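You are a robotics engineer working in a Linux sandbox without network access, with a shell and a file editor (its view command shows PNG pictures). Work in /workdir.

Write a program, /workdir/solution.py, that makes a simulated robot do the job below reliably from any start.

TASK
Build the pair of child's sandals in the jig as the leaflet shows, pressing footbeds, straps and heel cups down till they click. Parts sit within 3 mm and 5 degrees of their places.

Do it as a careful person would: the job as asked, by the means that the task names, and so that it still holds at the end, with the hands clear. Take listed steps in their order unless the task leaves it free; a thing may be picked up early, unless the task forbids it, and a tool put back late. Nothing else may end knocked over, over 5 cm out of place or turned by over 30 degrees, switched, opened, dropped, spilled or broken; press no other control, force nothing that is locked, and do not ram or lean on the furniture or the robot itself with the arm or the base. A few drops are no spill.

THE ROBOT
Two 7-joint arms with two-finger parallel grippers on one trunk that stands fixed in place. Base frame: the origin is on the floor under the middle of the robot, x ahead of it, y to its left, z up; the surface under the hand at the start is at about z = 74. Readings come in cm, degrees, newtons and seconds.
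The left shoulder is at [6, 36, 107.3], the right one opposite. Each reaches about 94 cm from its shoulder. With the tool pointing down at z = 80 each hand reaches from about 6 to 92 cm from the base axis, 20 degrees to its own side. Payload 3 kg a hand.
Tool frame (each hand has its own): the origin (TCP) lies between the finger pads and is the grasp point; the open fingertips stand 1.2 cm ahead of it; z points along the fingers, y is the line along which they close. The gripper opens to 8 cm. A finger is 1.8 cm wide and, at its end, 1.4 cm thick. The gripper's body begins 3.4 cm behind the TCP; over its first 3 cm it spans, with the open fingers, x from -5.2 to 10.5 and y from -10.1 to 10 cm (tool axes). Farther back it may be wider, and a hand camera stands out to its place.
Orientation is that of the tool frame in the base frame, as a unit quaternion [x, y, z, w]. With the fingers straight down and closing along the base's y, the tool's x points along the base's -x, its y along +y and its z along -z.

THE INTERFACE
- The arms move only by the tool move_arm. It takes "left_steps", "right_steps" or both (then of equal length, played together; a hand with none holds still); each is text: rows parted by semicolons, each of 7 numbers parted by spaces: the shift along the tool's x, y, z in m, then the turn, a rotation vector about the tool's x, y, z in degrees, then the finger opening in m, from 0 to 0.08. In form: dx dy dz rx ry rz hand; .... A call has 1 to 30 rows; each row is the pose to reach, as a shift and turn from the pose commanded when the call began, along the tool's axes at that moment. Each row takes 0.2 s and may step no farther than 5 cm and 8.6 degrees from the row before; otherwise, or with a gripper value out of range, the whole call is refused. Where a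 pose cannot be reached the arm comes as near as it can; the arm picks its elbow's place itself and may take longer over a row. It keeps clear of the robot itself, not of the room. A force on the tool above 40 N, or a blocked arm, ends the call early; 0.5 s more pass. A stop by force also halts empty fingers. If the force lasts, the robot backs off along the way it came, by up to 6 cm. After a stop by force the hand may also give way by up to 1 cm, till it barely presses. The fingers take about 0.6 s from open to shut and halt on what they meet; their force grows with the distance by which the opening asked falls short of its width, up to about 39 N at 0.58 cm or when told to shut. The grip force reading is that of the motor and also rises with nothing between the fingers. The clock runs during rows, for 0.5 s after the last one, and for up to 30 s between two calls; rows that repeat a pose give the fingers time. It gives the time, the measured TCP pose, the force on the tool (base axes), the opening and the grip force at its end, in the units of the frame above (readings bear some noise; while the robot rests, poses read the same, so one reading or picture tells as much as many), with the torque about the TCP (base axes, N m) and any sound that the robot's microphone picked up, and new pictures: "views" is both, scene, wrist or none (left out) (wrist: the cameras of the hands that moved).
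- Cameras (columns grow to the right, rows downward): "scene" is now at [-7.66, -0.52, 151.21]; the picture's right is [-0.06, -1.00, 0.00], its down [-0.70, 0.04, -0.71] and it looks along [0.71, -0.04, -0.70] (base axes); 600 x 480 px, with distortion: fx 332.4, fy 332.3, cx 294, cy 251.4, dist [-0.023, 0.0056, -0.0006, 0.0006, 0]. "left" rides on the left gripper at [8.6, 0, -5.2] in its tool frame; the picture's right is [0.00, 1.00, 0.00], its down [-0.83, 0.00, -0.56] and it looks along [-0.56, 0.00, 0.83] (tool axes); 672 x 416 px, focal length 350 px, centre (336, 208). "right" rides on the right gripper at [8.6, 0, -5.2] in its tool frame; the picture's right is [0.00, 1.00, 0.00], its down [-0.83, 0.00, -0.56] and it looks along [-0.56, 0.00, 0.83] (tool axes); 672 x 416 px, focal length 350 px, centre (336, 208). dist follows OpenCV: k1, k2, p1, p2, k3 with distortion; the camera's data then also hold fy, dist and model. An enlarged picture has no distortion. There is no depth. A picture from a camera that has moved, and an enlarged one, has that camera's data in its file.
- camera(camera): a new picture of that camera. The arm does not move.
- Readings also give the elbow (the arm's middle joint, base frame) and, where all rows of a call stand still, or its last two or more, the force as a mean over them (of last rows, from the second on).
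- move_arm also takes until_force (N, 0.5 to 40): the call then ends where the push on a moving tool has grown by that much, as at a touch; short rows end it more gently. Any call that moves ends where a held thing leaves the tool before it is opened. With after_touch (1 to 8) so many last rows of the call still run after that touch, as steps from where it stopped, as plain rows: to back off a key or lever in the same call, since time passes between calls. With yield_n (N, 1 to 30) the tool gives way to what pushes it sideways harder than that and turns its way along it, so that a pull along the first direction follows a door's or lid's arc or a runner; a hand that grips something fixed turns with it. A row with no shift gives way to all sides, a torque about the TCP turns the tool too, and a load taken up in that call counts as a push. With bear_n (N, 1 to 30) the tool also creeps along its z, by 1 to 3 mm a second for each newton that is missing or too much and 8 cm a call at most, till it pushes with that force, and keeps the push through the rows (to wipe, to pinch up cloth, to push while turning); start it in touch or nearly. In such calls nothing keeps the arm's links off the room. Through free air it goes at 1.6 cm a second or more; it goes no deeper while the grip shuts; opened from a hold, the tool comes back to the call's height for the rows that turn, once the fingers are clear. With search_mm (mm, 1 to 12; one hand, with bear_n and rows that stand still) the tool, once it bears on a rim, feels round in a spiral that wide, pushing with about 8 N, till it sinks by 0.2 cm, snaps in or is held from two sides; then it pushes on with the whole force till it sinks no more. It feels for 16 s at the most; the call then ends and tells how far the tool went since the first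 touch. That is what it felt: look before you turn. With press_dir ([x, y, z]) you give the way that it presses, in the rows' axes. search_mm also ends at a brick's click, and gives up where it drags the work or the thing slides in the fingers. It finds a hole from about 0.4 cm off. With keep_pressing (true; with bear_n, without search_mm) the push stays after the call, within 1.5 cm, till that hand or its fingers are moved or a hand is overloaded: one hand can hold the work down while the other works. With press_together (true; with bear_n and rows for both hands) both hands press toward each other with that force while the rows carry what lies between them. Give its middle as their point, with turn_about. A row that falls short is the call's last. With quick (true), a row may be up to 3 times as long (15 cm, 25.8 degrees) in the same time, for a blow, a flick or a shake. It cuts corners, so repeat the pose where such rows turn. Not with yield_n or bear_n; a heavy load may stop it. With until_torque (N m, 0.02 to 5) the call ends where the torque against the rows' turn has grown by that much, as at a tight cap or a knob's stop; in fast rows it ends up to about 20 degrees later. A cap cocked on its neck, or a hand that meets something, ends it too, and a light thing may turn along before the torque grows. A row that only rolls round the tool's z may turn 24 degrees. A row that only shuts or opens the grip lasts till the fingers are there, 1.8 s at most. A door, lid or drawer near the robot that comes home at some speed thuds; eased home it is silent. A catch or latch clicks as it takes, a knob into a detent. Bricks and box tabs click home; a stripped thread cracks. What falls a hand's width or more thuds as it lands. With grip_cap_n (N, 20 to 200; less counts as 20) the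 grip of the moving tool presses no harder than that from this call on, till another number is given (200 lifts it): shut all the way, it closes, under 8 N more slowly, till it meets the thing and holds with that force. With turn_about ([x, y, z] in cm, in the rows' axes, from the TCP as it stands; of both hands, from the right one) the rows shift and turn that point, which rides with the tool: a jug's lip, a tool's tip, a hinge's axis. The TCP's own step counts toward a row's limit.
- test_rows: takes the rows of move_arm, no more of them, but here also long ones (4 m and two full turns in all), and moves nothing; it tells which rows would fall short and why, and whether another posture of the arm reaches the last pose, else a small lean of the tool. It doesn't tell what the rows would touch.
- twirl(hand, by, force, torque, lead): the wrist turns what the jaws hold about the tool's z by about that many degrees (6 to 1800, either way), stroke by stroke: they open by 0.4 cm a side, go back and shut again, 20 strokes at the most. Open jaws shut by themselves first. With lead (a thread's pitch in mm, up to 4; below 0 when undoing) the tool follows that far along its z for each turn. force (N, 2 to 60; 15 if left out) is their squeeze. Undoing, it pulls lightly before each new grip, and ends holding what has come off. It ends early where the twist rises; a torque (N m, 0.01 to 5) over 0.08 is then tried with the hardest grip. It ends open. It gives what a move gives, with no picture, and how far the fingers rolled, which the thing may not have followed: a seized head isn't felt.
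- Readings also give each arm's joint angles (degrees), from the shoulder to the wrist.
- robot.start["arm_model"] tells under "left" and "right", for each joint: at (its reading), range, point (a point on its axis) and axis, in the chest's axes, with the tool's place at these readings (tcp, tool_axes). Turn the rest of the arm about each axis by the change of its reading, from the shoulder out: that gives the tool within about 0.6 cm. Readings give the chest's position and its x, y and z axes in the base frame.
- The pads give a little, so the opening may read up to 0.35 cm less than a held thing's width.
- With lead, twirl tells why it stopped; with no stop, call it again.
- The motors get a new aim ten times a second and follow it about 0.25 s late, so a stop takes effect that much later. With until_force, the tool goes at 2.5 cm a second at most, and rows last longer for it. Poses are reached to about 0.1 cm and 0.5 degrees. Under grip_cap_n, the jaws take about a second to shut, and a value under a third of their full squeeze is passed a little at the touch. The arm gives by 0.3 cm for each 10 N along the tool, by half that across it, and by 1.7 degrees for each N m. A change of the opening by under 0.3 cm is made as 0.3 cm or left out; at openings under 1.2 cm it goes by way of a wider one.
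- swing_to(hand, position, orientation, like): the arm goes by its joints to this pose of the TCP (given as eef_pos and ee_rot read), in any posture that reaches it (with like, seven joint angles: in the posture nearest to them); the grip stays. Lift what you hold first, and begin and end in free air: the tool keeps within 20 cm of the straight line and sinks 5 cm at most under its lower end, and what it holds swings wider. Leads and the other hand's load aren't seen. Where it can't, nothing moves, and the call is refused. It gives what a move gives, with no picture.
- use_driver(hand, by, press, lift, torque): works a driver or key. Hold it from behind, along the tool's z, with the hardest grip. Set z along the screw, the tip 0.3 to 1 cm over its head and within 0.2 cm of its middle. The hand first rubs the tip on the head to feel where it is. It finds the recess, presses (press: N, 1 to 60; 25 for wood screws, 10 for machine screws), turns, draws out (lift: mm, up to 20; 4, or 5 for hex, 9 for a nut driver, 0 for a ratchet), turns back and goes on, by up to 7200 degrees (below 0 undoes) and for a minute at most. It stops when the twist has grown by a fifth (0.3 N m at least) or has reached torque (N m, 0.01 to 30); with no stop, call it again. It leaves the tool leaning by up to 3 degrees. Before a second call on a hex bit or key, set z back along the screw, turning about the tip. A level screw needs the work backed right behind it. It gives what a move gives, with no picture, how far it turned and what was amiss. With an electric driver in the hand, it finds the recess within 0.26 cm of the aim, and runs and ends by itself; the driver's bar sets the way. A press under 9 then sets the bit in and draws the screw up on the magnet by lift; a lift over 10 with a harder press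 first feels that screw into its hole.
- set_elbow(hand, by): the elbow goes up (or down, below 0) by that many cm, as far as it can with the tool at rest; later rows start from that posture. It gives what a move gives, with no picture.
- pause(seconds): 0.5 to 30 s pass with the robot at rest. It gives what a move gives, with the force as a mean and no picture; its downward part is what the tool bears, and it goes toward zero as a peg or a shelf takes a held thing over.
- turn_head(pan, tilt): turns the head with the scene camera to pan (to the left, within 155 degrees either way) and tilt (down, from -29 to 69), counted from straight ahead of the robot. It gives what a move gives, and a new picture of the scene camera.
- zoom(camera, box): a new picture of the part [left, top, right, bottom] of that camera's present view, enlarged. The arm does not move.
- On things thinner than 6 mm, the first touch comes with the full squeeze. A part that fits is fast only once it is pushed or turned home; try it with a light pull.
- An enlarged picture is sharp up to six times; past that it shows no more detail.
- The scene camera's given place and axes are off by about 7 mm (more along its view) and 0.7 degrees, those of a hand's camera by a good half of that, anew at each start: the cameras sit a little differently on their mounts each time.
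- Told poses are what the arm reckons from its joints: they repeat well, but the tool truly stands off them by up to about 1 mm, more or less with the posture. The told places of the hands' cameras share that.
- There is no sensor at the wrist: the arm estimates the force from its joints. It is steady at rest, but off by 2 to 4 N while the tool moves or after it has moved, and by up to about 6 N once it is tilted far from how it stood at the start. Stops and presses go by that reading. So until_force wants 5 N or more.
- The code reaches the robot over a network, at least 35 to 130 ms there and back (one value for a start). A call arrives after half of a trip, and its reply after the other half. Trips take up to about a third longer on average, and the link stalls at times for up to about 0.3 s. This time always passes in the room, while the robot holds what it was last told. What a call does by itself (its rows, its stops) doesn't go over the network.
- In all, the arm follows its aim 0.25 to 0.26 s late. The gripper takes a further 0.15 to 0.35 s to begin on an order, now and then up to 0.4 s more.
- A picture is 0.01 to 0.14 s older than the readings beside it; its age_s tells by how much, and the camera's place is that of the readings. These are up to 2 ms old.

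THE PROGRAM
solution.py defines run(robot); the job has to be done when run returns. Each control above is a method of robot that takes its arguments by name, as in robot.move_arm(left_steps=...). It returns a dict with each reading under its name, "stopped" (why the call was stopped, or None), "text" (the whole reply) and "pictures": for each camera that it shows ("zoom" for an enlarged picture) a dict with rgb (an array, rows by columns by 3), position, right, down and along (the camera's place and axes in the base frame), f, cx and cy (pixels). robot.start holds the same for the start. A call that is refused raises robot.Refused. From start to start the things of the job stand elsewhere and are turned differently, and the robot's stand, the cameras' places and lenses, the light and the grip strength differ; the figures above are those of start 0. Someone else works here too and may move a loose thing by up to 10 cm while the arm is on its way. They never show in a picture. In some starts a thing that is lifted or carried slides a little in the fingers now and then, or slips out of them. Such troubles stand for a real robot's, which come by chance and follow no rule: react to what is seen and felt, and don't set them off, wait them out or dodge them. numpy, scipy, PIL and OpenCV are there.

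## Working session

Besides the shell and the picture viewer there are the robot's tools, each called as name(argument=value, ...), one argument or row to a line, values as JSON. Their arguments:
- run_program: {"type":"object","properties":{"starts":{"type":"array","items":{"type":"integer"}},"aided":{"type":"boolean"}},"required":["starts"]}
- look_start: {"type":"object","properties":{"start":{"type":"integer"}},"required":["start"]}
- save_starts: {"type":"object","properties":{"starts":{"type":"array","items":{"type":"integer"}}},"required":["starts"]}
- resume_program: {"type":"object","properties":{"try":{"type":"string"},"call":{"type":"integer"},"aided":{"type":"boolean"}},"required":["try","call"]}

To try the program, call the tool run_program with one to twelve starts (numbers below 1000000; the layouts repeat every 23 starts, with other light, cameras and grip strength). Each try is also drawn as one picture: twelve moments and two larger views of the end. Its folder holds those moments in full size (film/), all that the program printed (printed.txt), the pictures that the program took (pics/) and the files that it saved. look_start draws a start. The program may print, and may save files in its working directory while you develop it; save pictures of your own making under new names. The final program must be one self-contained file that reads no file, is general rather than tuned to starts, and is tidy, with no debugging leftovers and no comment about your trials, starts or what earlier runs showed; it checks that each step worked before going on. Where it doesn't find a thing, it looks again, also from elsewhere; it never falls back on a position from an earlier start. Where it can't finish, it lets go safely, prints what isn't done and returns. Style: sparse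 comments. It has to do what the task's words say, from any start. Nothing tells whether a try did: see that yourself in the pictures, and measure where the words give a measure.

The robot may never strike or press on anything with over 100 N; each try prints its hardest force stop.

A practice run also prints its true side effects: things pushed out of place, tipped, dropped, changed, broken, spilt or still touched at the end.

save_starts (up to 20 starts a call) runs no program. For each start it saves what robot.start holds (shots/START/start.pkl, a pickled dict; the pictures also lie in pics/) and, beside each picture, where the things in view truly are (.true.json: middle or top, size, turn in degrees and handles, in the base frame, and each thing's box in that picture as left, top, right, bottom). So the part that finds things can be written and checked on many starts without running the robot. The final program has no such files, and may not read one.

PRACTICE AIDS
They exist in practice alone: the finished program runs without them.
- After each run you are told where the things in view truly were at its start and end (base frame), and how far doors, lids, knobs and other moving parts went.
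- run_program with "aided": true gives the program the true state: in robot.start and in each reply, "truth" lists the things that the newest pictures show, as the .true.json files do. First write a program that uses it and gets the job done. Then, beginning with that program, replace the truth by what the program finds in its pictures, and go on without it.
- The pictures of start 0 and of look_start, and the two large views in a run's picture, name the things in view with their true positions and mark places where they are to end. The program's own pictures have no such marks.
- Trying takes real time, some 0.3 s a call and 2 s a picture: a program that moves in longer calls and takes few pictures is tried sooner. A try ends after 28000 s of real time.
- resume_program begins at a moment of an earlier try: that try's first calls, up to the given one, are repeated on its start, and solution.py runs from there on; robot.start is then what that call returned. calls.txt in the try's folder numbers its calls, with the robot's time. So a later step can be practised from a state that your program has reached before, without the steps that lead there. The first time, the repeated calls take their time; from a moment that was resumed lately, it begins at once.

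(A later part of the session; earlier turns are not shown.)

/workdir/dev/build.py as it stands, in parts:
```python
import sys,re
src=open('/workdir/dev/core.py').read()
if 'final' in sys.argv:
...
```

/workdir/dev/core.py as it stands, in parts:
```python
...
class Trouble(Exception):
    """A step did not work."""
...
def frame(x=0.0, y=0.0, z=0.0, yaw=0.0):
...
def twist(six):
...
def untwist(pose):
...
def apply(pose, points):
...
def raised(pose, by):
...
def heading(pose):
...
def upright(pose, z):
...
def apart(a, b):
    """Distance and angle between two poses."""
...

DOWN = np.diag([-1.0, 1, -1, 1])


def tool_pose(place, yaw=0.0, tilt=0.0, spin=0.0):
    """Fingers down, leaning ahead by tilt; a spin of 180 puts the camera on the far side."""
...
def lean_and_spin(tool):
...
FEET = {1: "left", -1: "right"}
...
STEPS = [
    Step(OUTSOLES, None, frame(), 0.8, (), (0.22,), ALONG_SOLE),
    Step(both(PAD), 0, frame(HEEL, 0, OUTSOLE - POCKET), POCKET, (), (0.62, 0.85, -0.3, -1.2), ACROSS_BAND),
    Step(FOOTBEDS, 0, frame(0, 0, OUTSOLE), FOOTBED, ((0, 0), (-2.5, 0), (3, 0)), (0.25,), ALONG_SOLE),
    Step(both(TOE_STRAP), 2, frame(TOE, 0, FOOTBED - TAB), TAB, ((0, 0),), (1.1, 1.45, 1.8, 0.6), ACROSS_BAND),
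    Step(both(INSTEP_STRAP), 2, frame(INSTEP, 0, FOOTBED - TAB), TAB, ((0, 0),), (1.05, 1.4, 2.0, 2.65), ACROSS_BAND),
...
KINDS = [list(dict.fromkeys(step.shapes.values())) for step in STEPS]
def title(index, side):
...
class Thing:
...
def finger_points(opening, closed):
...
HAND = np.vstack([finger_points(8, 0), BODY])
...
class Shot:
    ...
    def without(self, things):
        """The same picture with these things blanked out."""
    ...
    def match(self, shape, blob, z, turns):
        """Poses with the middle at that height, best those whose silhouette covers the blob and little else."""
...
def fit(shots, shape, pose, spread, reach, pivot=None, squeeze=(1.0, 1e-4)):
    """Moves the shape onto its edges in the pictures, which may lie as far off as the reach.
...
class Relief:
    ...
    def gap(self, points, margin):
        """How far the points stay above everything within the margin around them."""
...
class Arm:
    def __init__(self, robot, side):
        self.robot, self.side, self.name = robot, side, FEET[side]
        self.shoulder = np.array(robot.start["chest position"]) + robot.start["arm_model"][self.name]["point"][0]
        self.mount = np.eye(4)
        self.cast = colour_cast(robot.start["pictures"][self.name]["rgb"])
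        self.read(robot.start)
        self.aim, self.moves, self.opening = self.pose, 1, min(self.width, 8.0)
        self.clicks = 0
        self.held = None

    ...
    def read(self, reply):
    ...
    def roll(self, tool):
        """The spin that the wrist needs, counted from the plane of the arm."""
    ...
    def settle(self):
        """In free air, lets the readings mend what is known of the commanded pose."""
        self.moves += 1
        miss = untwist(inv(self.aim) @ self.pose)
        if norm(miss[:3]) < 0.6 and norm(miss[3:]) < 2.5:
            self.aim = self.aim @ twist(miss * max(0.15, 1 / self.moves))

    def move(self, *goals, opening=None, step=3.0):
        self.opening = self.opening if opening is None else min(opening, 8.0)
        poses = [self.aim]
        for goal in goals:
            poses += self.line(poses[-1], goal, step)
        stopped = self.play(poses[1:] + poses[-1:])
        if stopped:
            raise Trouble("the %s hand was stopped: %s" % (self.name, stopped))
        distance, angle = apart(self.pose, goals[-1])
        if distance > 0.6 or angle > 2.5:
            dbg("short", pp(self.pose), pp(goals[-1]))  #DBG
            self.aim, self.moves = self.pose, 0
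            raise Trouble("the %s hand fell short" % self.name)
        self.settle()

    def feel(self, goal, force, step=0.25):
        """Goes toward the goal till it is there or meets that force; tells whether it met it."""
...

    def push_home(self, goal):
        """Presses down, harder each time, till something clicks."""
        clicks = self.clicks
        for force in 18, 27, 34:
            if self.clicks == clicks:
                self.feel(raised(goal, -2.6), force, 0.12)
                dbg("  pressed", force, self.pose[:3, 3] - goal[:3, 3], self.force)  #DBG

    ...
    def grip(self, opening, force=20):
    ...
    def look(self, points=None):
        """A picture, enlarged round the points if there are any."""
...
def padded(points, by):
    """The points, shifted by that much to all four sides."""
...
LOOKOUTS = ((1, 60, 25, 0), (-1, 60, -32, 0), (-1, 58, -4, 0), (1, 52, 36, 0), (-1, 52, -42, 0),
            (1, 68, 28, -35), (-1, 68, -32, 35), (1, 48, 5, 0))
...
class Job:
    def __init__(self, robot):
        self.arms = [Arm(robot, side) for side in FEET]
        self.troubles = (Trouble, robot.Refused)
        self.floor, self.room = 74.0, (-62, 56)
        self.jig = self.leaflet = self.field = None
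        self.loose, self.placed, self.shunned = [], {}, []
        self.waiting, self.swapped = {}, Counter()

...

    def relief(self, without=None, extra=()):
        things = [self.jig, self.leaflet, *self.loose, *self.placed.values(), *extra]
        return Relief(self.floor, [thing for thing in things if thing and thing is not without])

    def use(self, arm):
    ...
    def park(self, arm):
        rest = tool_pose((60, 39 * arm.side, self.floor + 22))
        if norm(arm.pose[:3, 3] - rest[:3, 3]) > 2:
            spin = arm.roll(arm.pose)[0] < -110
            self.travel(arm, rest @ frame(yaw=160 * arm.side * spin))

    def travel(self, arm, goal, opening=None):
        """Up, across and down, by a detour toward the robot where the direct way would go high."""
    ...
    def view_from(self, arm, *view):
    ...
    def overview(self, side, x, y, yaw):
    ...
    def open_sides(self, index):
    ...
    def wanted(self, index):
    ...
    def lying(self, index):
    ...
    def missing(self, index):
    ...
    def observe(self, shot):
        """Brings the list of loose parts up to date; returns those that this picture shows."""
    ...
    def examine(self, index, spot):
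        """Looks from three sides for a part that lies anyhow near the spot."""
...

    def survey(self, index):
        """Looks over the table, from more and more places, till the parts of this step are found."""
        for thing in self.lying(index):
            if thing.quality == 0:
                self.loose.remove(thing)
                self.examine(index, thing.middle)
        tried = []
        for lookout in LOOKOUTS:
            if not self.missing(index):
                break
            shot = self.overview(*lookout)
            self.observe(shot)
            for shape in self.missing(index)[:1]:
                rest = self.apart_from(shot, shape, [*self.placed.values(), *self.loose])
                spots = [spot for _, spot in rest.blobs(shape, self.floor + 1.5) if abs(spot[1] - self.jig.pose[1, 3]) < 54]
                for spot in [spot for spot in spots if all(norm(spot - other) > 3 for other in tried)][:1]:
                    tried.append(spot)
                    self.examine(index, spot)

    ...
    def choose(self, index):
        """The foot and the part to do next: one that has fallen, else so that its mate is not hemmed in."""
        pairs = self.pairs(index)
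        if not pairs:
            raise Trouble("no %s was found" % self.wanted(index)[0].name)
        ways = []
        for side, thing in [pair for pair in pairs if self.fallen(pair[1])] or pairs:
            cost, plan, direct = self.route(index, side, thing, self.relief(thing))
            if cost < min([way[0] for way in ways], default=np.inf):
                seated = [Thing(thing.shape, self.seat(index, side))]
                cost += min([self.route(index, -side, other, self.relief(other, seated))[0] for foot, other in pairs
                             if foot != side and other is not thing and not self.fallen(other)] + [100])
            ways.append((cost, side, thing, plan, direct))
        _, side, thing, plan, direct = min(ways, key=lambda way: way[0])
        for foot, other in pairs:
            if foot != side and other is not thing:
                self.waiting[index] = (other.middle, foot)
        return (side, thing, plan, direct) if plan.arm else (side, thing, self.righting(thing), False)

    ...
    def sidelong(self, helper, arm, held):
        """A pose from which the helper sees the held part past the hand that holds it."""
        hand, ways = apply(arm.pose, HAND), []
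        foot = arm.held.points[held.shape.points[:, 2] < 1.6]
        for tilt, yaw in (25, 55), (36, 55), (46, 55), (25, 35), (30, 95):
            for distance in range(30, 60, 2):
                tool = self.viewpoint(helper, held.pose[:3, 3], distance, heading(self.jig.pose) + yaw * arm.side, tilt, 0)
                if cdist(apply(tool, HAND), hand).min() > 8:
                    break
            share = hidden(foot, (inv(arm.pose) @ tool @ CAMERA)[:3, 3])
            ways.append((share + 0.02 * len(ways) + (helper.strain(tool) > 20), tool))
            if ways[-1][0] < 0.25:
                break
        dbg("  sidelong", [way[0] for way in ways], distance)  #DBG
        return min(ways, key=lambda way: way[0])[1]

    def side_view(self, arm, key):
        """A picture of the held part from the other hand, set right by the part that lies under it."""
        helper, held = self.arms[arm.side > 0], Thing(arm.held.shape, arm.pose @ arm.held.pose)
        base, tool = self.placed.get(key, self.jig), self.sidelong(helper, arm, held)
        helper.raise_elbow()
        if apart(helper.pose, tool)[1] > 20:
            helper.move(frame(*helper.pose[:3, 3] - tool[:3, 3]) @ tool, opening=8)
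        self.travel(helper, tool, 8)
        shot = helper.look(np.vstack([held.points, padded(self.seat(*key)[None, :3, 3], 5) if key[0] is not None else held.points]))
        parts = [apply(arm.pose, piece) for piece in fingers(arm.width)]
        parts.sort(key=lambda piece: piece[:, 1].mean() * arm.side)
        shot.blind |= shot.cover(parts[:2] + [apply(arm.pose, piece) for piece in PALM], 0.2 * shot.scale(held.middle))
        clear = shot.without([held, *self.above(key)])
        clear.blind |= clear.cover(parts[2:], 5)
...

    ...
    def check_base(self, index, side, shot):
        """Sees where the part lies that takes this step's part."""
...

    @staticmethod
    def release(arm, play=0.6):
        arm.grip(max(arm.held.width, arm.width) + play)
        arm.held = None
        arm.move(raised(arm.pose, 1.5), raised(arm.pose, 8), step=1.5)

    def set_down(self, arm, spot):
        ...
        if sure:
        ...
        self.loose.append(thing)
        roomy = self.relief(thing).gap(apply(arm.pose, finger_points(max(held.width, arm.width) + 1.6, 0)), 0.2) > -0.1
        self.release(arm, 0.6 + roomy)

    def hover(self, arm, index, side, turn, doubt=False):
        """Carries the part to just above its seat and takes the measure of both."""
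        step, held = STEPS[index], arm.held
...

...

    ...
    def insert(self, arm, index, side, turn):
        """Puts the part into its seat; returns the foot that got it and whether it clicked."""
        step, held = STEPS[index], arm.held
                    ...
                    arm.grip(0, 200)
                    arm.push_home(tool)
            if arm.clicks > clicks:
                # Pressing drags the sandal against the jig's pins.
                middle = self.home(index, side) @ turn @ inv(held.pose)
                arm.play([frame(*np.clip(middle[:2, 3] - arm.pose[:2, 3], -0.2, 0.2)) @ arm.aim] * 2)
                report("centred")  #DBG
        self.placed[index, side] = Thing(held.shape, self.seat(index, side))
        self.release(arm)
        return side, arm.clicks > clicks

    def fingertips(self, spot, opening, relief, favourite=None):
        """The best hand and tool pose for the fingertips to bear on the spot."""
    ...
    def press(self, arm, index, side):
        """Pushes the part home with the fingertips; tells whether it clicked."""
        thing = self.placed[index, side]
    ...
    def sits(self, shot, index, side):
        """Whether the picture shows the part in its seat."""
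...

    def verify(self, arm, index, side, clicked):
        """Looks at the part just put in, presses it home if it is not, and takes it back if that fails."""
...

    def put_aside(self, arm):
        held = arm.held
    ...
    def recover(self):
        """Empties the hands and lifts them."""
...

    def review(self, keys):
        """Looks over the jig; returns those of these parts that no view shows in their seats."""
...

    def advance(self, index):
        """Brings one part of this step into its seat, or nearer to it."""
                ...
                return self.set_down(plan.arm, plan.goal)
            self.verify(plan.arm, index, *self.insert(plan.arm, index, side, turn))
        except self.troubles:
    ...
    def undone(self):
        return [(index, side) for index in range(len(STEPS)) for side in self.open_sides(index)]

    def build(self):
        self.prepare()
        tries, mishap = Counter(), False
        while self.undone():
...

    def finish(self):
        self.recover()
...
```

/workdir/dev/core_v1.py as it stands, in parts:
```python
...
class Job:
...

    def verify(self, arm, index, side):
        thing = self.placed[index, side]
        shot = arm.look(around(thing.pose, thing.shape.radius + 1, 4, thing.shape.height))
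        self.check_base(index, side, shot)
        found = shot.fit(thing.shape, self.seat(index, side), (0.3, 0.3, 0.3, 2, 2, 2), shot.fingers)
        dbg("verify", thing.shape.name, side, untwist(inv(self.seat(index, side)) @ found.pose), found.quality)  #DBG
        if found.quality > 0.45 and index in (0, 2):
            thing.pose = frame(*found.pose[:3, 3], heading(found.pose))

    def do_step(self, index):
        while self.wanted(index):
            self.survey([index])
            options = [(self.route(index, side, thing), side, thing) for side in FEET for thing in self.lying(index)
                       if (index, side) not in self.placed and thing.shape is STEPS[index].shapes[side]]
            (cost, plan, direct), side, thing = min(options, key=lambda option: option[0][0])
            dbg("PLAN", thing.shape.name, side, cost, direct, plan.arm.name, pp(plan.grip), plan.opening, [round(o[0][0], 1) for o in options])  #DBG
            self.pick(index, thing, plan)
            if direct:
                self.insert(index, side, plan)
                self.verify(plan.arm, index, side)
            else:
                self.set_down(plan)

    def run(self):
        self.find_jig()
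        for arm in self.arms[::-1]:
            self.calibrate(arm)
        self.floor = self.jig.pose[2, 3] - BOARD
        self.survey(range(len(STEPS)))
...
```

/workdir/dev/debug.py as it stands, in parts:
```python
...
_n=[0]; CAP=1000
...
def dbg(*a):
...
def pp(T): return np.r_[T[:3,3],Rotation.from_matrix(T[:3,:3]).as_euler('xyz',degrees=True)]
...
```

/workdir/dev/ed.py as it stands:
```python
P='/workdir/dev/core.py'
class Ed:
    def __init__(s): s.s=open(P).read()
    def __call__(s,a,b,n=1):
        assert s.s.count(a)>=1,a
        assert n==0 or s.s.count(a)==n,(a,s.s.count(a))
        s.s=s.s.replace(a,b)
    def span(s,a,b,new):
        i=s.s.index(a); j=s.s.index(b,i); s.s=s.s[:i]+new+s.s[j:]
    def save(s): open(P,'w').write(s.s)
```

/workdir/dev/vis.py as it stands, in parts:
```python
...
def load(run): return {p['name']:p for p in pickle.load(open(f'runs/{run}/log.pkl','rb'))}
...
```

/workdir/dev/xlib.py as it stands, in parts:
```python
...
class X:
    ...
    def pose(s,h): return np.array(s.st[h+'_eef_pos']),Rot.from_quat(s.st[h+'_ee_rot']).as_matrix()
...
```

```bash
cd /workdir && python3 - <<'E'
import glob,re,collections,numpy as np
S=collections.defaultdict(list)
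for f in sorted(glob.glob('/workdir/runs/0[12][0689]_*/log.txt')):
    r=False
    for l in open(f):
        if l.startswith('PLAN'): r=False
        if l.startswith('RIGHTING'): r=True
        m=re.match(r'pick (.*?) (left|right) (\[.*\]) ([\d.]+)',l)
        if m: S[m[1].replace('left ','').replace('right ',''),r].append(float(m[4]))
for k,v in S.items(): print(k,len(v),np.sort(v)[:9])
E
cat > /tmp/e3.py <<'E'
import sys; sys.path.insert(0,'/workdir/dev')
from ed import Ed
e=Ed()
# moves
e('''        if norm(miss[:3]) < 0.6 and norm(miss[3:]) < 2.5:
            self.aim = self.aim @ twist(miss * max(0.15, 1 / self.moves))

    def move(self, *goals, opening=None, step=3.0):
''','''        self.aim = self.aim @ twist(miss * max(0.15, 1 / self.moves))

    def move(self, *goals, opening=None, step=3.0):
''')
e('''        if distance > 0.6 or angle > 2.5:
''','''        if distance > (0.6 if self.moves else 1.0) or angle > 2.5:
''')
e('''    def push_home(self, goal):
        """Presses down, harder each time, till something clicks."""
        clicks = self.clicks
        for force in 18, 27, 34:''','''    def push_home(self, goal, forces):
        """Presses down, harder each time, till something clicks."""
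        clicks = self.clicks
        for force in forces:''')
e('''                    arm.push_home(tool)
            if arm.clicks > clicks:
                # Pressing''','''                    arm.push_home(tool, (18, 27))
            if arm.clicks > clicks:
                self.done.add((index, side))
                # Pressing''')
e('''                arm.push_home(tool)
            arm.move(''','''                arm.push_home(tool, (20, 27, 32))
            if arm.clicks > clicks:
                self.done.add((index, side))
            arm.move(''')
e('''        self.waiting, self.swapped = {}, Counter()''','''        self.done, self.waiting, self.swapped = set(), {}, Counter()''')
e("if cdist(apply(tool, HAND), hand).min() > 8:","if cdist(apply(tool, HAND), hand).min() > 10.5:")
e('''            helper.move(frame(*helper.pose[:3, 3] - tool[:3, 3]) @ tool, opening=8)
''','''            helper.move(tool_pose(helper.pose[:3, 3] + [0, 4 * arm.side, 0], lean_and_spin(tool)[1], 20), opening=8)
''')
e("if apart(helper.pose, tool)[1] > 20:","if norm(helper.pose[:3, 3] - helper.rest) < 2:")
e('''        rest = tool_pose((60, 39 * arm.side, self.floor + 22))
        if norm(arm.pose[:3, 3] - rest[:3, 3]) > 2:
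            spin = arm.roll(arm.pose)[0] < -110
            self.travel(arm, rest @ frame(yaw=160 * arm.side * spin))
''','''        if norm(arm.pose[:3, 3] - arm.rest) > 2:
            flipped = arm.roll(arm.pose)[0] < -110
            self.travel(arm, tool_pose(arm.rest, spin=-160 * arm.side * flipped))
''')
e('''        self.mount = np.eye(4)
''','''        self.rest, self.mount = np.array([60, 39 * side, TABLE + 22]), np.eye(4)
''')
e("self.floor, self.room = 74.0, (-62, 56)","self.floor, self.room = TABLE, (-62, 56)")
e("DOWN = np.diag([-1.0, 1, -1, 1])\n","TABLE = 74.0\nDOWN = np.diag([-1.0, 1, -1, 1])\n")
# release
e.span('''    @staticmethod
    def release''','''        arm.held = None
        arm.move(''','''    def release(self, arm, thing):
        """Lets go of the thing, with the fingers as wide as there is room, and lifts the hand."""
        width, relief = max(arm.held.width, arm.width), self.relief(thing)
        plays = [play for play in (1.0, 1.6) if relief.gap(apply(arm.pose, finger_points(width + play, width + 1)), 0.2) > -0.2]
        arm.grip(width + max(plays, default=0.6))
''')
e.span('''        roomy = self.relief(thing)''','''
    def hover''','''        self.release(arm, thing)
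''')
e('''        self.release(arm)
        return side, arm.clicks > clicks
''','''        self.release(arm, self.placed[index, side])
        return side
''')
e("returns the foot that got it and whether it clicked.","returns the foot that got it.")
e('''                    self.release(arm)
                if arm.pose''','''                    self.release(arm, None)
                if arm.pose''')
e('''        """Pushes the part home with the fingertips; tells whether it clicked."""''','''        """Pushes the part home with the fingertips."""''')
e('''            if arm.clicks > clicks:
                return True
        return False
''','''            if arm.clicks > clicks:
                break
''')
e.span('''    def verify(self''','''    def put_aside''','''    def verify(self, arm, index, side):
        """Looks at the part just put in."""
        thing = self.placed[index, side]
        shot = arm.look(padded(thing.points, 2))
        if thing.shape not in KINDS[2]:
            self.check_base(index, side, shot)
        if not self.sits(shot, index, side):
            raise Trouble("%s is not seen in its seat" % title(index, side))
        self.secure(arm, index, side)

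    def secure(self, arm, index, side):
        """Presses a part in its seat home, if it needs that, and takes it back if it does not click."""
        if not STEPS[index].presses:
            self.done.add((index, side))
        if (index, side) not in self.done:
            self.press(arm, index, side)
        if (index, side) not in self.done:
            self.take_back(index, side)
            raise Trouble("%s did not click" % title(index, side))

    def take_back(self, index, side):
        """Counts the part, and those that lie on it, as loose again."""
        for key in [key for key in self.placed if key == (index, side) or (STEPS[key[0]].base, key[1]) == (index, side)]:
            thing = self.placed.pop(key)
            self.done.discard(key)
            self.loose.append(Thing(thing.shape, thing.pose, 0))

''')
e.span('''    def review(self''','''    def advance''','''    def shift_sandal(self, side, pose):
        """Notes that the footbed, and all that is joined to it, lies at that pose."""
        change = pose @ inv(self.placed[2, side].pose)
        for (_, foot), thing in self.placed.items():
            if foot == side:
                thing.pose = change @ thing.pose

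    def unseated(self, side, shots):
        """Finds the sandal by its footbed; tells whether it has left its place between the pins."""
        bed, home = self.placed[2, side], self.home(2, side)
        others = [thing for key, thing in self.placed.items() if key[0] >= 2 and thing is not bed]
        shots = [shot.without(others) for shot in shots]
        found = first = fit(shots, bed.shape, home, (0.2, 0.2, 0.05, 0.3, 0.3, 1), 0.4)
        for yaw in 0, -5, 5:
            wide = fit(shots, bed.shape, home @ frame(0, 0, 0.4, yaw), (1, 1, 0.5, 6, 4, 6), 1.0)
            wide = fit(shots, bed.shape, wide.pose, (0.5, 0.5, 0.3, 4, 2, 3), 0.45)
            if wide.support > max(1.2 * first.support, found.support):
                found = wide
        dbg("sandal", side, untwist(inv(home) @ found.pose), first.quality, found.quality, _n[0])  #DBG
        if found.quality < 0.4:
            raise Trouble("the %s sandal is not in the jig" % FEET[side])
        astray = norm(apply(found.pose, bed.shape.points) - apply(home, bed.shape.points), axis=1).max() > 0.5
        self.shift_sandal(side, found.pose if astray else upright(found.pose, home[2, 3]))
        return astray

    def reseat(self, side):
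        """Lifts the sandal by its footbed and sets it between the pins again."""
        bed, home = self.placed[2, side], self.home(2, side)
        sole = [self.placed[index, side] for index in range(3)]
        plan = self.plan(bed, [home], self.relief(*sole))
        if not plan.arm:
            raise Trouble("no hand can take the %s sandal" % FEET[side])
        arm, grasp, goal = plan.arm, bed.pose @ plan.grip, home @ plan.grip
        dbg("RESEAT", side, arm.name, pp(plan.grip), _n[0])  #DBG
        self.shunned.append((arm, grasp))
        self.use(arm)
        self.travel(arm, raised(grasp, 5), plan.opening)
        arm.feel(grasp, 7, 0.4)
        arm.grip(0)
        try:
            arm.move(raised(grasp, 1), raised(goal, 1.5), step=0.5)
            arm.feel(raised(goal, -0.6), 8, 0.12)
        finally:
            arm.grip(plan.opening)
        arm.move(raised(arm.pose, 1.5), raised(arm.pose, 8), step=1.5)

    def audit(self):
        """Looks over the jig from three sides and puts right what is amiss; returns the parts still in doubt."""
        arm, shots, doubtful = self.arms[1], [], []
        self.use(arm)
        for yaw, tilt, spin in (0, 20, 180), (-30, 0, 0), (30, 0, 0):
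            self.view_from(arm, self.jig.pose[:3, 3] + [0, 0, 2], 24, heading(self.jig.pose) + yaw, tilt, spin)
            shots.append(arm.look(self.jig.points).without(self.loose))
        for side in FEET:
            if (2, side) in self.done and self.unseated(side, shots):
                self.reseat(side)
                raise Trouble("the %s sandal had left its place" % FEET[side])
        for index, side in sorted(self.placed):
            if (index, side) not in self.placed or index < 2 and (2, side) in self.placed:
                continue
            if any(self.sits(shot, index, side) for shot in shots):
                self.secure(None, index, side)
            elif STEPS[index].presses and (index, side) in self.done:
                doubtful.append((index, side))
            else:
                self.take_back(index, side)
        dbg("AUDIT", doubtful, self.undone()[:2])  #DBG
        return doubtful

''')
e("self.verify(plan.arm, index, *self.insert(plan.arm, index, side, turn))","self.verify(plan.arm, index, self.insert(plan.arm, index, side, turn))")
e('''    def relief(self, without=None, extra=()):''','''    def relief(self, *without, extra=()):''')
e("if thing and thing is not without])","if thing and thing not in without])")
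e("self.relief(other, seated)","self.relief(other, extra=seated)")
e('''        return [(index, side) for index in range(len(STEPS)) for side in self.open_sides(index)]
''','''        return [key for key in product(range(len(STEPS)), FEET) if key not in self.done]
''')
e.span('''        tries, mishap = Counter(), False''','''    def finish''','''        tries, unsure, doubtful = Counter(), False, []
        while self.undone() or unsure:
            index = min(self.undone(), default=(len(STEPS) - 1,))[0]
            tries[index] += 1
            try:
                self.survey(index)
                if unsure:
                    doubtful, unsure = self.audit(), False
                else:
                    self.advance(index)
                    unsure = not self.undone()
            except self.troubles as trouble:
                dbg("TROUBLE", trouble, _n[0])  #DBG
                unsure = bool(self.placed)
                self.recover()
            if tries[index] > 30:
                raise Trouble("the %s took too many tries" % STEPS[index].shapes[1].name)
        for key in doubtful:
            print("Clicked, but not seen in its seat at the end:", title(*key))

''')
# things that turn up in a search get a closer look
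e.span('''        for thing in self.lying(index):
            if thing.quality == 0:''','''            for shape in self.missing(index)[:1]:''','''        self.examine_again([thing for thing in self.lying(index) if thing.quality == 0], index)
        tried = []
        for lookout in LOOKOUTS:
            if not self.missing(index):
                break
            shot, known = self.overview(*lookout), self.lying(index)
            self.observe(shot)
            self.examine_again([thing for thing in self.lying(index)
                                if all(norm(thing.middle - other.middle) > 1.5 for other in known)], index)
''')
e('''    def survey(self, index):''','''    def examine_again(self, things, index):
        for thing in things:
            self.loose.remove(thing)
            self.examine(index, thing.middle)

    def survey(self, index):''')
e.save()
E
python3 /tmp/e3.py && python3 dev/build.py resume:020_start11:170; cat dev/resume.py; cat dev/debug.py
```

```text
('outsole', False) 36 [0.04 0.06 0.8  0.93 0.93 0.93 0.93 0.94 0.94]
('heel pad', False) 37 [0.   0.   0.   0.96 0.96 0.98 0.98 0.99 0.99]
('footbed', False) 37 [0.   0.04 0.93 0.94 0.94 0.94 0.94 0.94 0.94]
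('toe strap', False) 57 [0.88 0.88 0.88 0.88 0.88 0.88 0.88 0.89 0.89]
('instep strap', False) 34 [0.88 0.88 0.9  0.91 0.91 0.92 0.92 0.92 0.92]
('heel cup', False) 35 [0.34 0.62 0.95 0.96 0.97 0.97 0.98 0.98 0.99]
('heel cup', True) 6 [0.84 0.85 0.92 0.99 1.   1.  ]
('instep strap', True) 3 [0.93 0.96 0.99]
('outsole', True) 2 [0.93 1.  ]
('toe strap', True) 3 [0.89 0.9  0.92]
class Resumed:
    def __init__(s,robot):
        s.r=robot; s.Refused=robot.Refused; s.i=0
        s.log=pickle.load(open('/workdir/runs/%s/rec.pkl'%RUN,'rb'))[:NCALL+1]
        for _,_,r in s.log:
            for p in r['pictures'].values(): p['rgb']=cv2.imdecode(p['rgb'],1)
        s.start=s.log[0][2]
    def __getattr__(s,name):
        def call(**k):
            global QUIET
            s.i+=1; QUIET=s.i<NCALL-6
            if s.i>NCALL: return getattr(s.r,name)(**k)
            assert s.log[s.i][0]==name,('diverged',s.i,name,s.log[s.i][0])
            return s.log[s.i][2]
        return call
_run2=run
def run(robot): _run2(Resumed(robot))
import os,sys,pickle,time,traceback
LOG=sys.stdout if os.environ.get('REPLAY') else open('log.txt','w')
_n=[0]; CAP=1000
OVER=os.environ.get('OVER','1')=='1'
QUIET=False
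def dbg(*a):
    if QUIET: return
    print(*[np.round(x,2).tolist() if isinstance(x,np.ndarray) else round(float(x),2) if isinstance(x,(float,np.floating)) else x for x in a],flush=True,file=LOG)
    if LOG is not sys.stdout and str(a[0]).strip().startswith(('TROUBLE','SLID','SWAP','EXAMINED','DRAG','RIGHTING','SEARCHED','PRESS','REVIEW','DROP')): print(*[np.round(x,1).tolist() if isinstance(x,np.ndarray) else round(float(x),2) if isinstance(x,(float,np.floating)) else str(x)[:70] for x in a])
def pp(T): return np.r_[T[:3,3],Rotation.from_matrix(T[:3,:3]).as_euler('xyz',degrees=True)]
def overlay(shot,shape,uv,good,quality):
    if not OVER or QUIET: return
    shot=shot._root
    if not hasattr(shot,'_im'): shot._im=shot.rgb.astype('u1').copy(); shot._k=0
    for p,g in zip(uv,good): cv2.circle(shot._im,tuple(int(v) for v in np.round(p*8)),6,(0,255,0) if g else (255,0,0),-1,cv2.LINE_AA,3)
    shot._k+=1
    cv2.putText(shot._im,'%s %.2f'%(shape.name,quality),(4,14+14*shot._k),0,.45,(255,255,0),1,cv2.LINE_AA)
    os.makedirs('dbg',exist_ok=True); cv2.imwrite('dbg/%03d.jpg'%shot._id,shot._im[...,::-1],[1,88])
def overlays(shots,shape,parts,good):
    k=0
    for shot,p in zip(shots,parts):
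        if len(p): overlay(shot,shape,shot._uv,good[k:k+len(p)],good.mean())
        k+=len(p)
_init=Shot.__init__
def _i(s,*a,**k): _init(s,*a,**k); s._id=_n[0]; s._root=s
Shot.__init__=_i
class Rec:
    def __init__(s,r): s._r=r; s.start=r.start; s.Refused=r.Refused; s.log=[('start',{},s._slim(r.start))]
    def _slim(s,r):
        r=dict(r); r['pictures']={k:{**p,'rgb':cv2.imencode('.png',p['rgb'])[1]} for k,p in r.get('pictures',{}).items()}; return r
    def __getattr__(s,name):
        def call(**k):
            if _n[0]>=CAP: raise SystemExit('call cap')
            r=getattr(s._r,name)(**k); _n[0]+=1; s.log.append((name,k,s._slim(r)))
            extra=[l for l in r['text'].split('\n') if name=='move_arm' and not l.startswith(('left','right','chest','head','clock'))]
            if extra: dbg('     [%d]'%_n[0],' | '.join(extra).replace('the force on the tool changed by as much as was asked; the commanded pose now lies on the row\'s line, as far along as the tool got','force')[:200])
            return r
        return call
_run=run
def run(robot):
    rec=Rec(robot); t=time.process_time()
    try: _run(rec)
    finally:
        if OVER and not os.environ.get('REPLAY'): pickle.dump(rec.log,open('rec.pkl','wb'))
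        print('cpu %.0f calls %d'%(time.process_time()-t,_n[0]))
```

```bash
cd /workdir && cat > /tmp/e4.py <<'E'
import sys; sys.path.insert(0,'/workdir/dev')
from ed import Ed
e=Ed()
e("(0.35 if fallen else 0.6)","(0.4 if fallen else 0.68)")
e('''        if found.quality < 0.4:
            raise Trouble("the %s sandal is not in the jig" % FEET[side])
''','''        if found.quality < 0.4:
            return False
''')
e.span('''    def audit(self):''','''        for index, side in sorted(self.placed):''','''    def audit(self):
        """Looks over the jig from three sides and puts right what is amiss."""
        arm, shots = self.arms[1], []
        self.use(arm)
        for yaw, tilt, spin in (0, 20, 180), (-30, 0, 0), (30, 0, 0):
            with suppress(*self.troubles):
                self.view_from(arm, self.jig.pose[:3, 3] + [0, 0, 2], 24, heading(self.jig.pose) + yaw, tilt, spin)
                shots.append(arm.look(self.jig.points).without(self.loose))
        if not shots:
            raise Trouble("the jig could not be looked at")
        self.doubtful = [(2, side) for side in FEET if (2, side) in self.done and self.unseated(side, shots)]
        for _, side in self.doubtful:
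            self.reseat(side)
            raise Trouble("the %s sandal had left its place" % FEET[side])
''')
e('''                doubtful.append((index, side))''','''                self.doubtful.append((index, side))''')
e('''        dbg("AUDIT", doubtful, self.undone()[:2])  #DBG
        return doubtful
''','''        dbg("AUDIT", self.doubtful, self.undone()[:2])  #DBG
''')
e("self.done, self.waiting, self.swapped = set(), {}, Counter()","self.done, self.doubtful = set(), []\n        self.waiting, self.swapped = {}, Counter()")
e('''raise Trouble("no %s was found" % self.wanted(index)[0].name)''','''raise Trouble("%s was not found" % title(*self.undone()[0]))''')
e.span('''        tries, unsure, doubtful =''','''    def finish''','''        tries, audits = Counter(), 0
        while self.undone() or audits:
            index = min(self.undone(), default=(len(STEPS) - 1,))[0]
            tries[index] += 1
            try:
                self.survey(index)
                if audits:
                    self.audit()
                    audits = 0
                else:
                    self.advance(index)
                    audits = 0 if self.undone() else 4
            except self.troubles as trouble:
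                dbg("TROUBLE", trouble, _n[0])  #DBG
                if tries[index] > 26:
                    raise
                audits = audits - 1 if audits else 4 * bool(self.placed)
                self.recover()
            if tries[index] > 32:
                raise Trouble("one step took too many tries")

''')
e('''    for index, side in job.undone():
        print("Not done:", title(index, side))''','''    for key in job.undone():
        print("Not done:", title(*key))
    for key in job.doubtful:
        print("Clicked, but not seen in its seat:", title(*key))''')
e.save()
E
python3 /tmp/e4.py && sed -i "s/'REVIEW','DROP'/'RESEAT','DROP'/" dev/debug.py && python3 dev/build.py resume:020_start11:170
```

```text
(no output)
```

resume_program(
  try="020_start11",
  call=170,
)

```text
start 11: the program crashed; ended at 1672 s after 830 calls; force stops 0; side effects: sd instep left on the floor; picture: runs/022_start11/film.png
truly, at the start (base frame, cm): white left-foot outsole middle [68.0, 22.3, 74.8], turned -85.0 degrees; blue heel pad middle [67.6, 31.9, 74.8], turned -98.0 degrees; white right-foot outsole middle [65.4, 13.5, 74.8], turned -91.0 degrees; blue heel pad middle [85.4, 31.0, 74.8], turned -107.0 degrees; yellow left-foot footbed middle [65.6, -22.1, 74.6], turned -110.0 degrees; pink toe strap middle [84.2, 24.4, 75.9], turned -110.0 degrees; teal instep strap middle [77.8, -27.6, 76.4], turned -115.0 degrees; purple heel cup middle [78.9, -35.4, 75.7], turned -102.0 degrees; yellow right-foot footbed middle [64.3, -35.6, 74.6], turned -80.0 degrees; pink toe strap middle [84.1, 13.5, 75.9], turned -125.0 degrees; teal instep strap middle [85.5, -35.7, 76.4], turned -59.0 degrees; purple heel cup middle [81.5, -42.9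, 75.7], turned -117.0 degrees; door lever middle [39.9, 61.2, 102.1], turned to -0.0 degrees (shut 0.0, open 40.0)
truly, at the end (base frame, cm): white left-foot outsole middle [76.1, -2.0, 75.6], turned -90.0 degrees; blue heel pad middle [70.9, -2.0, 76.2], turned -130.0 degrees; white right-foot outsole middle [76.0, -12.5, 75.6], turned -90.0 degrees; blue heel pad middle [70.8, -12.5, 76.2], turned -104.0 degrees; yellow left-foot footbed middle [76.1, -2.0, 76.4], turned -91.0 degrees; pink toe strap middle [79.7, -2.1, 78.1], turned -91.0 degrees; teal instep strap middle [95.7, 42.5, 1.1], turned -177.0 degrees; purple heel cup middle [78.9, -35.4, 75.7], turned -102.0 degrees; yellow right-foot footbed middle [76.0, -12.5, 76.4], turned -90.0 degrees; pink toe strap middle [79.6, -12.5, 78.1], turned 90.0 degrees; teal instep strap middle [75.4, -12.5, 78.6], turned -90.0 degrees; purple heel cup middle [81.5, -42.9, 75.7], turned -117.0 degrees; door lever middle [39.9, 61.2, 102.1], turned to -0.0 degrees (shut 0.0, open 40.0)
truly, parts that move: door lever turns from 0 (shut) to 40 (open) degrees: -0 at the start, -0 to -0 on the way, -0 at the end
TROUBLE the left footbed is not seen in its seat 170
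RESEAT 1 right [-1.5, 0.1, 1.5, 180.0, 5.0, 180.0] 179
TROUBLE the left sandal had left its place 186
TROUBLE the right hand was stopped: stopped in row 18 (right hand): the held t 317
EXAMINED instep strap [83.8, -20.9, 75.9] 3 instep strap [81.6, -19.4, 75.8, 128.3, 79.2, 101.4] 0.99 337
RIGHTING 96.66 70.0 False
TROUBLE the right hand was stopped: stopped in row 25 (right hand): the held t 354
TROUBLE the left instep strap was not found 479
TROUBLE the left instep strap was not found 540
TROUBLE the left instep strap was not found 600
TROUBLE the left instep strap was not found 665
TROUBLE the left instep strap was not found 735
TROUBLE the left instep strap was not found 800
TROUBLE the left instep strap was not found 866
TROUBLE the left instep strap was not found 934
TROUBLE the left instep strap was not found 999
cpu 83 calls 1000
call cap
```

```bash
cd /workdir && grep -n -E "sandal|AUDIT" runs/022_start11/log.txt | head -12; awk '/PLAN instep/{f=1} f' runs/022_start11/log.txt | grep -v "^sits\|^sandal" | sed -n 20,42p | cut -c1-170; python3 dev/tr.py 022_start11 313 320 | cut -c1-140; python3 dev/tr.py 022_start11 344 362 | cut -c1-140; python3 dev/show.py 4 480 022_start11 r321 r324 332 335 337 $(ls runs/022_start11/dbg | sed 's/.jpg//' | awk '$0>"343" && $0<"362"')
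```

```text
8:sandal 1 [-0.16, -0.35, 0.5, -8.61, 0.55, -4.48] 0.64 0.94 179
11:TROUBLE the left sandal had left its place 186
12:sandal 1 [0.02, 0.01, 0.03, 0.04, 0.05, -0.23] 0.94 0.94 195
17:AUDIT [] [(2, -1), (3, 1)]
88:sandal 1 [-0.08, -0.01, 0.05, -0.02, 0.13, -0.29] 0.93 0.93 344
89:sandal -1 [-0.11, -0.0, 0.04, -0.02, 0.14, 0.09] 0.89 0.89 344
94:AUDIT [] [(4, 1), (4, -1)]
102:sandal 1 [-0.07, -0.0, 0.04, -0.01, 0.08, -0.28] 0.93 0.93 391
103:sandal -1 [-0.11, 0.0, 0.02, 0.03, 0.08, 0.1] 0.9 0.9 391
108:AUDIT [] [(4, 1), (4, -1)]
132:sandal 1 [-0.07, 0.01, 0.02, 0.04, -0.05, -0.3] 0.94 0.94 513
133:sandal -1 [-0.11, -0.08, 0.0, 0.03, 0.03, 0.14] 0.89 0.89 513
  base right footbed [0.04, -0.03, 0.01, 0.01, -0.03, -0.08] 1.0
  sidelong [np.float64(0.375), np.float64(0.02)] 36
  side [0.02, 0.02, -0.04, 0.01, -0.01, 0.01] 0.91
  grip 2 [0.01, -0.01, 0.02, -0.14, -0.21, 0.23] 1.0 23.21 4.71 0.01 436
  grip 1 [-0.02, -0.0, -0.0, -0.02, 0.22, -0.12] 0.96 11.15 4.71 0.01 439
  base right footbed [0.02, -0.0, 0.02, 0.0, -0.04, -0.0] 1.0
  sidelong [np.float64(0.3645833333333333), np.float64(0.02)] 36
  side [-0.01, 0.01, -0.04, 0.03, -0.01, -0.01] 0.87
  grip 2 [-0.0, -0.0, 0.01, -0.09, -0.06, 0.21] 0.98 22.95 4.71 0.01 441
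     [445] stopped in row 12 (right hand): force
  in [0.03, 0.03, 0.2, 0.03, -0.11, 0.06] [0.7, -0.6, 1.8]
     [447] stopped in row 12 (right hand): force
  pressed 18 [0.01, 0.07, 0.19] [1.0, -1.2, 4.4]
     [448] heard: snap | stopped in row 15 (right hand): force
  pressed 27 [0.14, -0.01, 0.07] [1.4, 0.8, 5.3]
  centred [0.02, -0.05, 0.06, 0.29, -0.11, -0.26] [2.9, 0.7, 4.8]
  base right footbed [-0.04, -0.09, -0.01, -0.0, 0.02, -0.01] 0.97
TROUBLE the left instep strap was not found 479
AUDIT [] [(4, 1), (5, 1)]
TROUBLE the left instep strap was not found 540
AUDIT [] [(4, 1), (5, 1)]
TROUBLE the left instep strap was not found 600
AUDIT [] [(4, 1), (5, 1)]
313 move r 12 {'until_force': 7} t555.6 [77.86, -27.62, 76.28] [0.2, -5.0, 154.9] F [1.4, 0.7, 1.3] M [0.22, -0.05, 0.24] w 6.14 0.0  
314 move r 3 {'grip_cap_n': 20} t559.0 [77.86, -27.63, 76.3] [0.2, -5.0, 154.9] F [1.5, 0.7, 1.5] M [0.21, -0.04, 0.25] w 2.22 20.6  
315 zoom {}
316 move r 4  t560.5 [77.84, -27.57, 78.78] [0.3, -5.0, 154.9] F [0.4, -2.2, 0.7] M [0.19, -0.13, -0.08] w 2.22 20.4  
317 move r 30  t564.3 [76.75, -16.6, 83.94] [0.3, -1.2, 88.2] F [2.3, -1.1, 1.7] M [0.07, 0.05, 0.06] w 2.31 0.0 thud stopped in row 18 (rig
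318 move r 3  t565.5 [76.72, -16.62, 85.93] [0.1, -1.2, 88.1] F [0.3, -1.0, 0.1] M [0.12, -0.21, -0.08] w 0.03 0.0  
319 move r 21  t570.3 [58.03, 11.96, 79.85] [-0.1, -5.2, 179.9] F [3.1, -2.0, 2.6] M [0.32, 0.06, -0.02] w 0.03 0.0  
320 zoom {}
344 zoom {}
345 move r 14  t645.2 [83.47, -20.4, 86.22] [8.3, -3.0, -27.7] F [1.3, -1.2, 1.6] M [0.21, 0.01, -0.06] w 7.96 0.1  
346 camera {}
347 move r 4  t647.0 [83.47, -20.46, 79.39] [8.2, -3.2, -27.9] F [2.4, -0.2, 0.6] M [-0.05, 0.13, 0.04] w 6.45 0.0  
348 zoom {}
349 move r 2  t648.1 [83.42, -20.44, 78.77] [8.5, -3.7, -27.8] F [1.9, 0.0, 1.9] M [0.14, 0.06, 0.14] w 6.15 0.0  
350 move r 8 {'until_force': 7} t650.2 [83.43, -20.43, 76.23] [8.5, -3.7, -27.8] F [-0.1, 0.2, 2.0] M [0.16, -0.15, 0.12] w 6.15 0.1  
351 move r 3 {'grip_cap_n': 20} t653.4 [83.43, -20.43, 76.18] [8.1, -3.8, -27.5] F [-0.2, -0.1, 1.8] M [0.05, -0.29, -0.18] w 2.24 19.9  
352 zoom {}
353 move r 4  t655.0 [83.43, -20.45, 78.68] [8.1, -3.8, -27.5] F [0.1, -1.4, -0.5] M [0.22, -0.17, -0.13] w 2.24 19.7  
354 move r 30  t660.6 [60.92, -6.1, 83.38] [5.5, -26.8, 75.9] F [1.8, -1.7, 2.2] M [0.1, 0.08, 0.24] w 0.0 0.0 thud stopped in row 25 (right
355 move r 4  t662.0 [60.92, -6.1, 86.94] [5.5, -26.8, 75.9] F [2.2, -1.0, 0.1] M [0.16, 0.13, 0.05] w 0.0 0.1 thud, thud, thud 
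356 move r 21  t666.7 [59.95, -38.98, 96.04] [0.1, -0.1, 0.2] F [1.8, 0.6, 1.5] M [0.1, 0.08, 0.11] w 0.0 0.1  
357 set_ l 1 {'hand': 'left', 'by': 20} t667.6 [59.99, 39.02, 95.93] [-0.2, 0.1, -0.0] F [-0.4, 0.4, -1.1] M [-0.2, -0.16, -0.22] w 7.96 0.0
358 move l 6  t669.4 [60.01, 24.99, 100.03] [-0.2, -2.7, -0.1] F [0.7, 0.1, -0.2] M [-0.22, 0.03, -0.28] w 7.96 0.1  
359 camera {}
360 move l 6  t671.3 [60.0, 39.06, 95.97] [-0.3, -0.2, 0.0] F [0.9, -1.4, 0.3] M [0.05, 0.27, -0.18] w 7.96 0.1  
361 move r 4  t672.6 [60.04, -32.0, 99.97] [0.0, -3.0, -0.2] F [0.9, -2.3, 2.5] M [0.25, -0.11, -0.16] w 7.97 0.1  
362 camera {}
no /tmp/11_r321.png
no /tmp/11_r324.png
```

View /tmp/m.png

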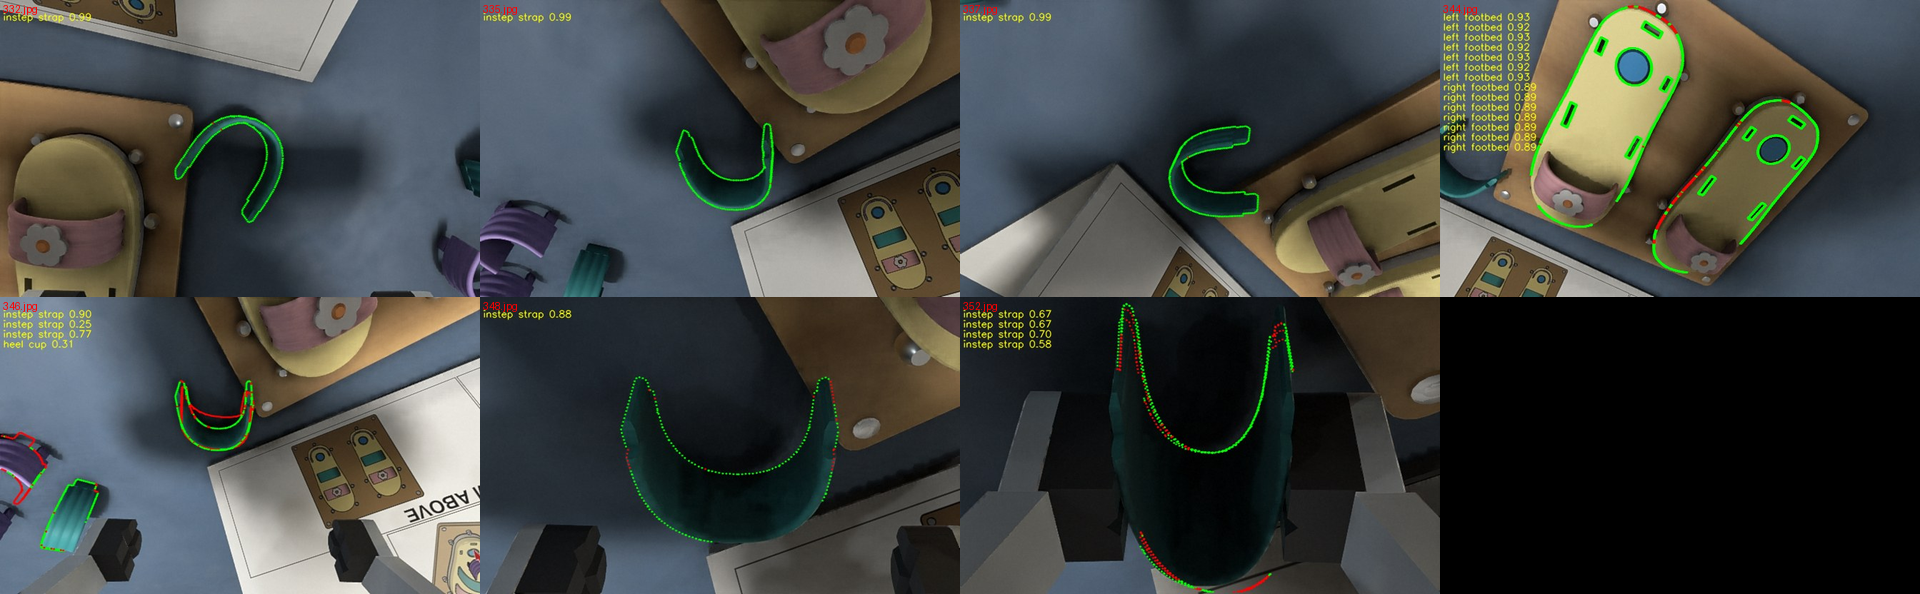

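```bash
cd /workdir && cat > dev/drops.py <<'E'
import glob,re,pickle,sys,numpy as np
for d in sorted(glob.glob('/workdir/runs/'+sys.argv[1])):
    L=open(d+'/log.txt').read().split('\n'); log=None; n=0
    for l in L:
        if l.startswith('PLAN'): plan=l; r=''; n+=1
        if l.startswith('RIGHTING'): r=l
        m=re.match(r'\s+\[(\d+)\].*left the tool',l)
        if m:
            log=log or pickle.load(open(d+'/rec.pkl','rb')); i=int(m[1]); h='left' if 'left_steps' in log[i][1] else 'right'
            j=max(k for k in range(i) if h+'_width' in log[k][2]); R=log[i][2]
            print(d[14:],i,plan[5:],r,'| w',log[j][2][h+'_width'],R[h+'_width'],'at',R[h+'_eef_pos'],R.get('heard'),'dt %.1f'%(R['clock']-log[j][2]['clock']))
    print(d[14:],n,'picks')
E
python3 dev/drops.py '0[12][24689,0]_*' 2>&1 | grep -v "^012"
```

```text
Traceback (most recent call last):
  File "/workdir/dev/drops.py", line 3, in <module>
    L=open(d+'/log.txt').read().split('\n'); log=None; n=0
      ~~~~^^^^^^^^^^^^^^
FileNotFoundError: [Errno 2] No such file or directory: '/workdir/runs/010_start12/log.txt'
```

```bash
cd /workdir && python3 dev/drops.py '01[4689]_*'; python3 dev/drops.py '02[02]_*'; grep -h -B3 SLID runs/01[4689]*/log.txt runs/020*/log.txt | grep SLID | cut -c1-120
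```

```text
014_start0 230 toe strap -1 21.46 True left [-0.52, 2.6, -35.0, -0.0] 6.62 217  | w 3.4 0.0 at [85.6, 11.32, 84.66] None dt 3.2
014_start0 16 picks
014_start1 15 picks
014_start12 12 picks
016_start1 14 picks
016_start2 13 picks
018_start3 12 picks
018_start4 10 picks
018_start5 330 heel cup 1 4.85 True right [-0.4, 2.94, 20.0, 180.0] 5.88 320  | w 3.29 2.88 at [60.41, -0.17, 81.99] None dt 6.5
018_start5 16 picks
018_start6 14 picks
019_start10 15 picks
019_start4 17 picks
019_start7 51 left outsole 1 1.9 True left [-1.55, 1.56, 10.0, 180.0] 7.23 40  | w 4.18 3.77 at [73.69, -4.73, 79.18] None dt 3.5
019_start7 14 picks
019_start8 18 picks
019_start9 54 left outsole 1 2.0 True right [-1.55, 1.56, -10.0, -0.0] 7.23 39  | w 4.44 3.92 at [73.94, -6.78, 78.05] None dt 1.5
019_start9 390 heel cup -1 0.83 True right [-0.3, 2.7, 0.0, 180.0] 5.88 380  | w 3.28 0.6 at [69.31, -31.24, 80.77] None dt 3.1
019_start9 14 picks
020_start11 413 toe strap 1 3.46 True right [-0.08, 2.49, 15.0, 180.0] 6.62 402  | w 3.72 3.24 at [65.27, -4.71, 81.43] None dt 3.8
020_start11 21 picks
020_start13 13 picks
020_start14 274 toe strap -1 8.67 False left [-0.13, 2.57, -25.0, -0.0] 6.62 262  | w 3.78 2.72 at [65.61, 14.42, 79.82] None dt 5.7
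020_start14 385 instep strap 1 1.8 True right [0.05, 2.39, 10.0, -0.0] 6.13 375  | w 2.26 2.24 at [83.97, -28.94, 84.3] None dt 1.8
020_start14 451 heel cup 1 0.74 True right [-0.3, 2.7, 0.0, 180.0] 5.88 440  | w 3.3 2.12 at [68.09, -25.79, 81.55] None dt 3.8
020_start14 18 picks
020_start15 13 picks
020_start16 14 picks
020_start8 242 toe strap -1 1.07 True right [-0.03, 2.37, 5.0, 180.0] 6.62 231  | w 3.78 3.28 at [79.27, -9.14, 81.41] None dt 3.4
020_start8 243 toe strap -1 1.07 True right [-0.03, 2.37, 5.0, 180.0] 6.62 231  | w 3.28 1.78 at [79.26, -9.15, 81.9] None dt 0.6
020_start8 394 heel cup -1 0.72 True right [-0.3, 2.7, 0.0, 180.0] 5.88 384  | w 3.26 2.73 at [69.37, -32.18, 80.01] None dt 2.9
020_start8 452 heel cup -1 0.9 True right [-0.3, 2.7, 0.0, 180.0] 5.88 439  | w 3.33 1.83 at [68.65, -9.53, 81.76] None dt 5.0
020_start8 21 picks
022_start11 317 instep strap 1 1.13 True right [-0.03, 2.32, 5.0, 180.0] 6.13 306  | w 2.22 2.31 at [76.75, -16.6, 83.94] thud dt 3.8
022_start11 354 instep strap 1 6.6 False right [0.65, 2.04, 80.0, -180.0] 6.21 344 RIGHTING 96.66 70.0 False | w 2.24 0.0 at [60.92, -6.1, 83.38] thud dt 5.6
022_start11 7 picks
SLID right footbed [-0.41, 0.02, 0.02, 0.12, 0.62, -0.13] 0.34 0.96 154
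SLID instep strap [0.95, -0.02, -0.4, 0.11, -6.95, -1.6] 0.18 0.84 268
SLID instep strap [0.61, -0.01, 0.08, 0.45, -12.09, -1.52] 0.41 0.7 235
SLID instep strap [0.52, -0.0, -0.37, -0.24, -4.08, 0.03] 0.56 0.8 259
SLID instep strap [0.17, -0.0, -0.02, 0.04, -10.51, -0.38] 0.48 0.7 219
SLID instep strap [0.0, -0.0, -0.03, -0.06, 0.6, -0.0] 0.79 0.94 457
SLID heel cup [-0.05, 0.0, 1.42, 0.15, -8.31, 0.63] 0.37 0.97 402
SLID heel pad [0.07, 0.0, 0.33, -0.2, 0.77, 0.56] 0.0 1.0 159
```

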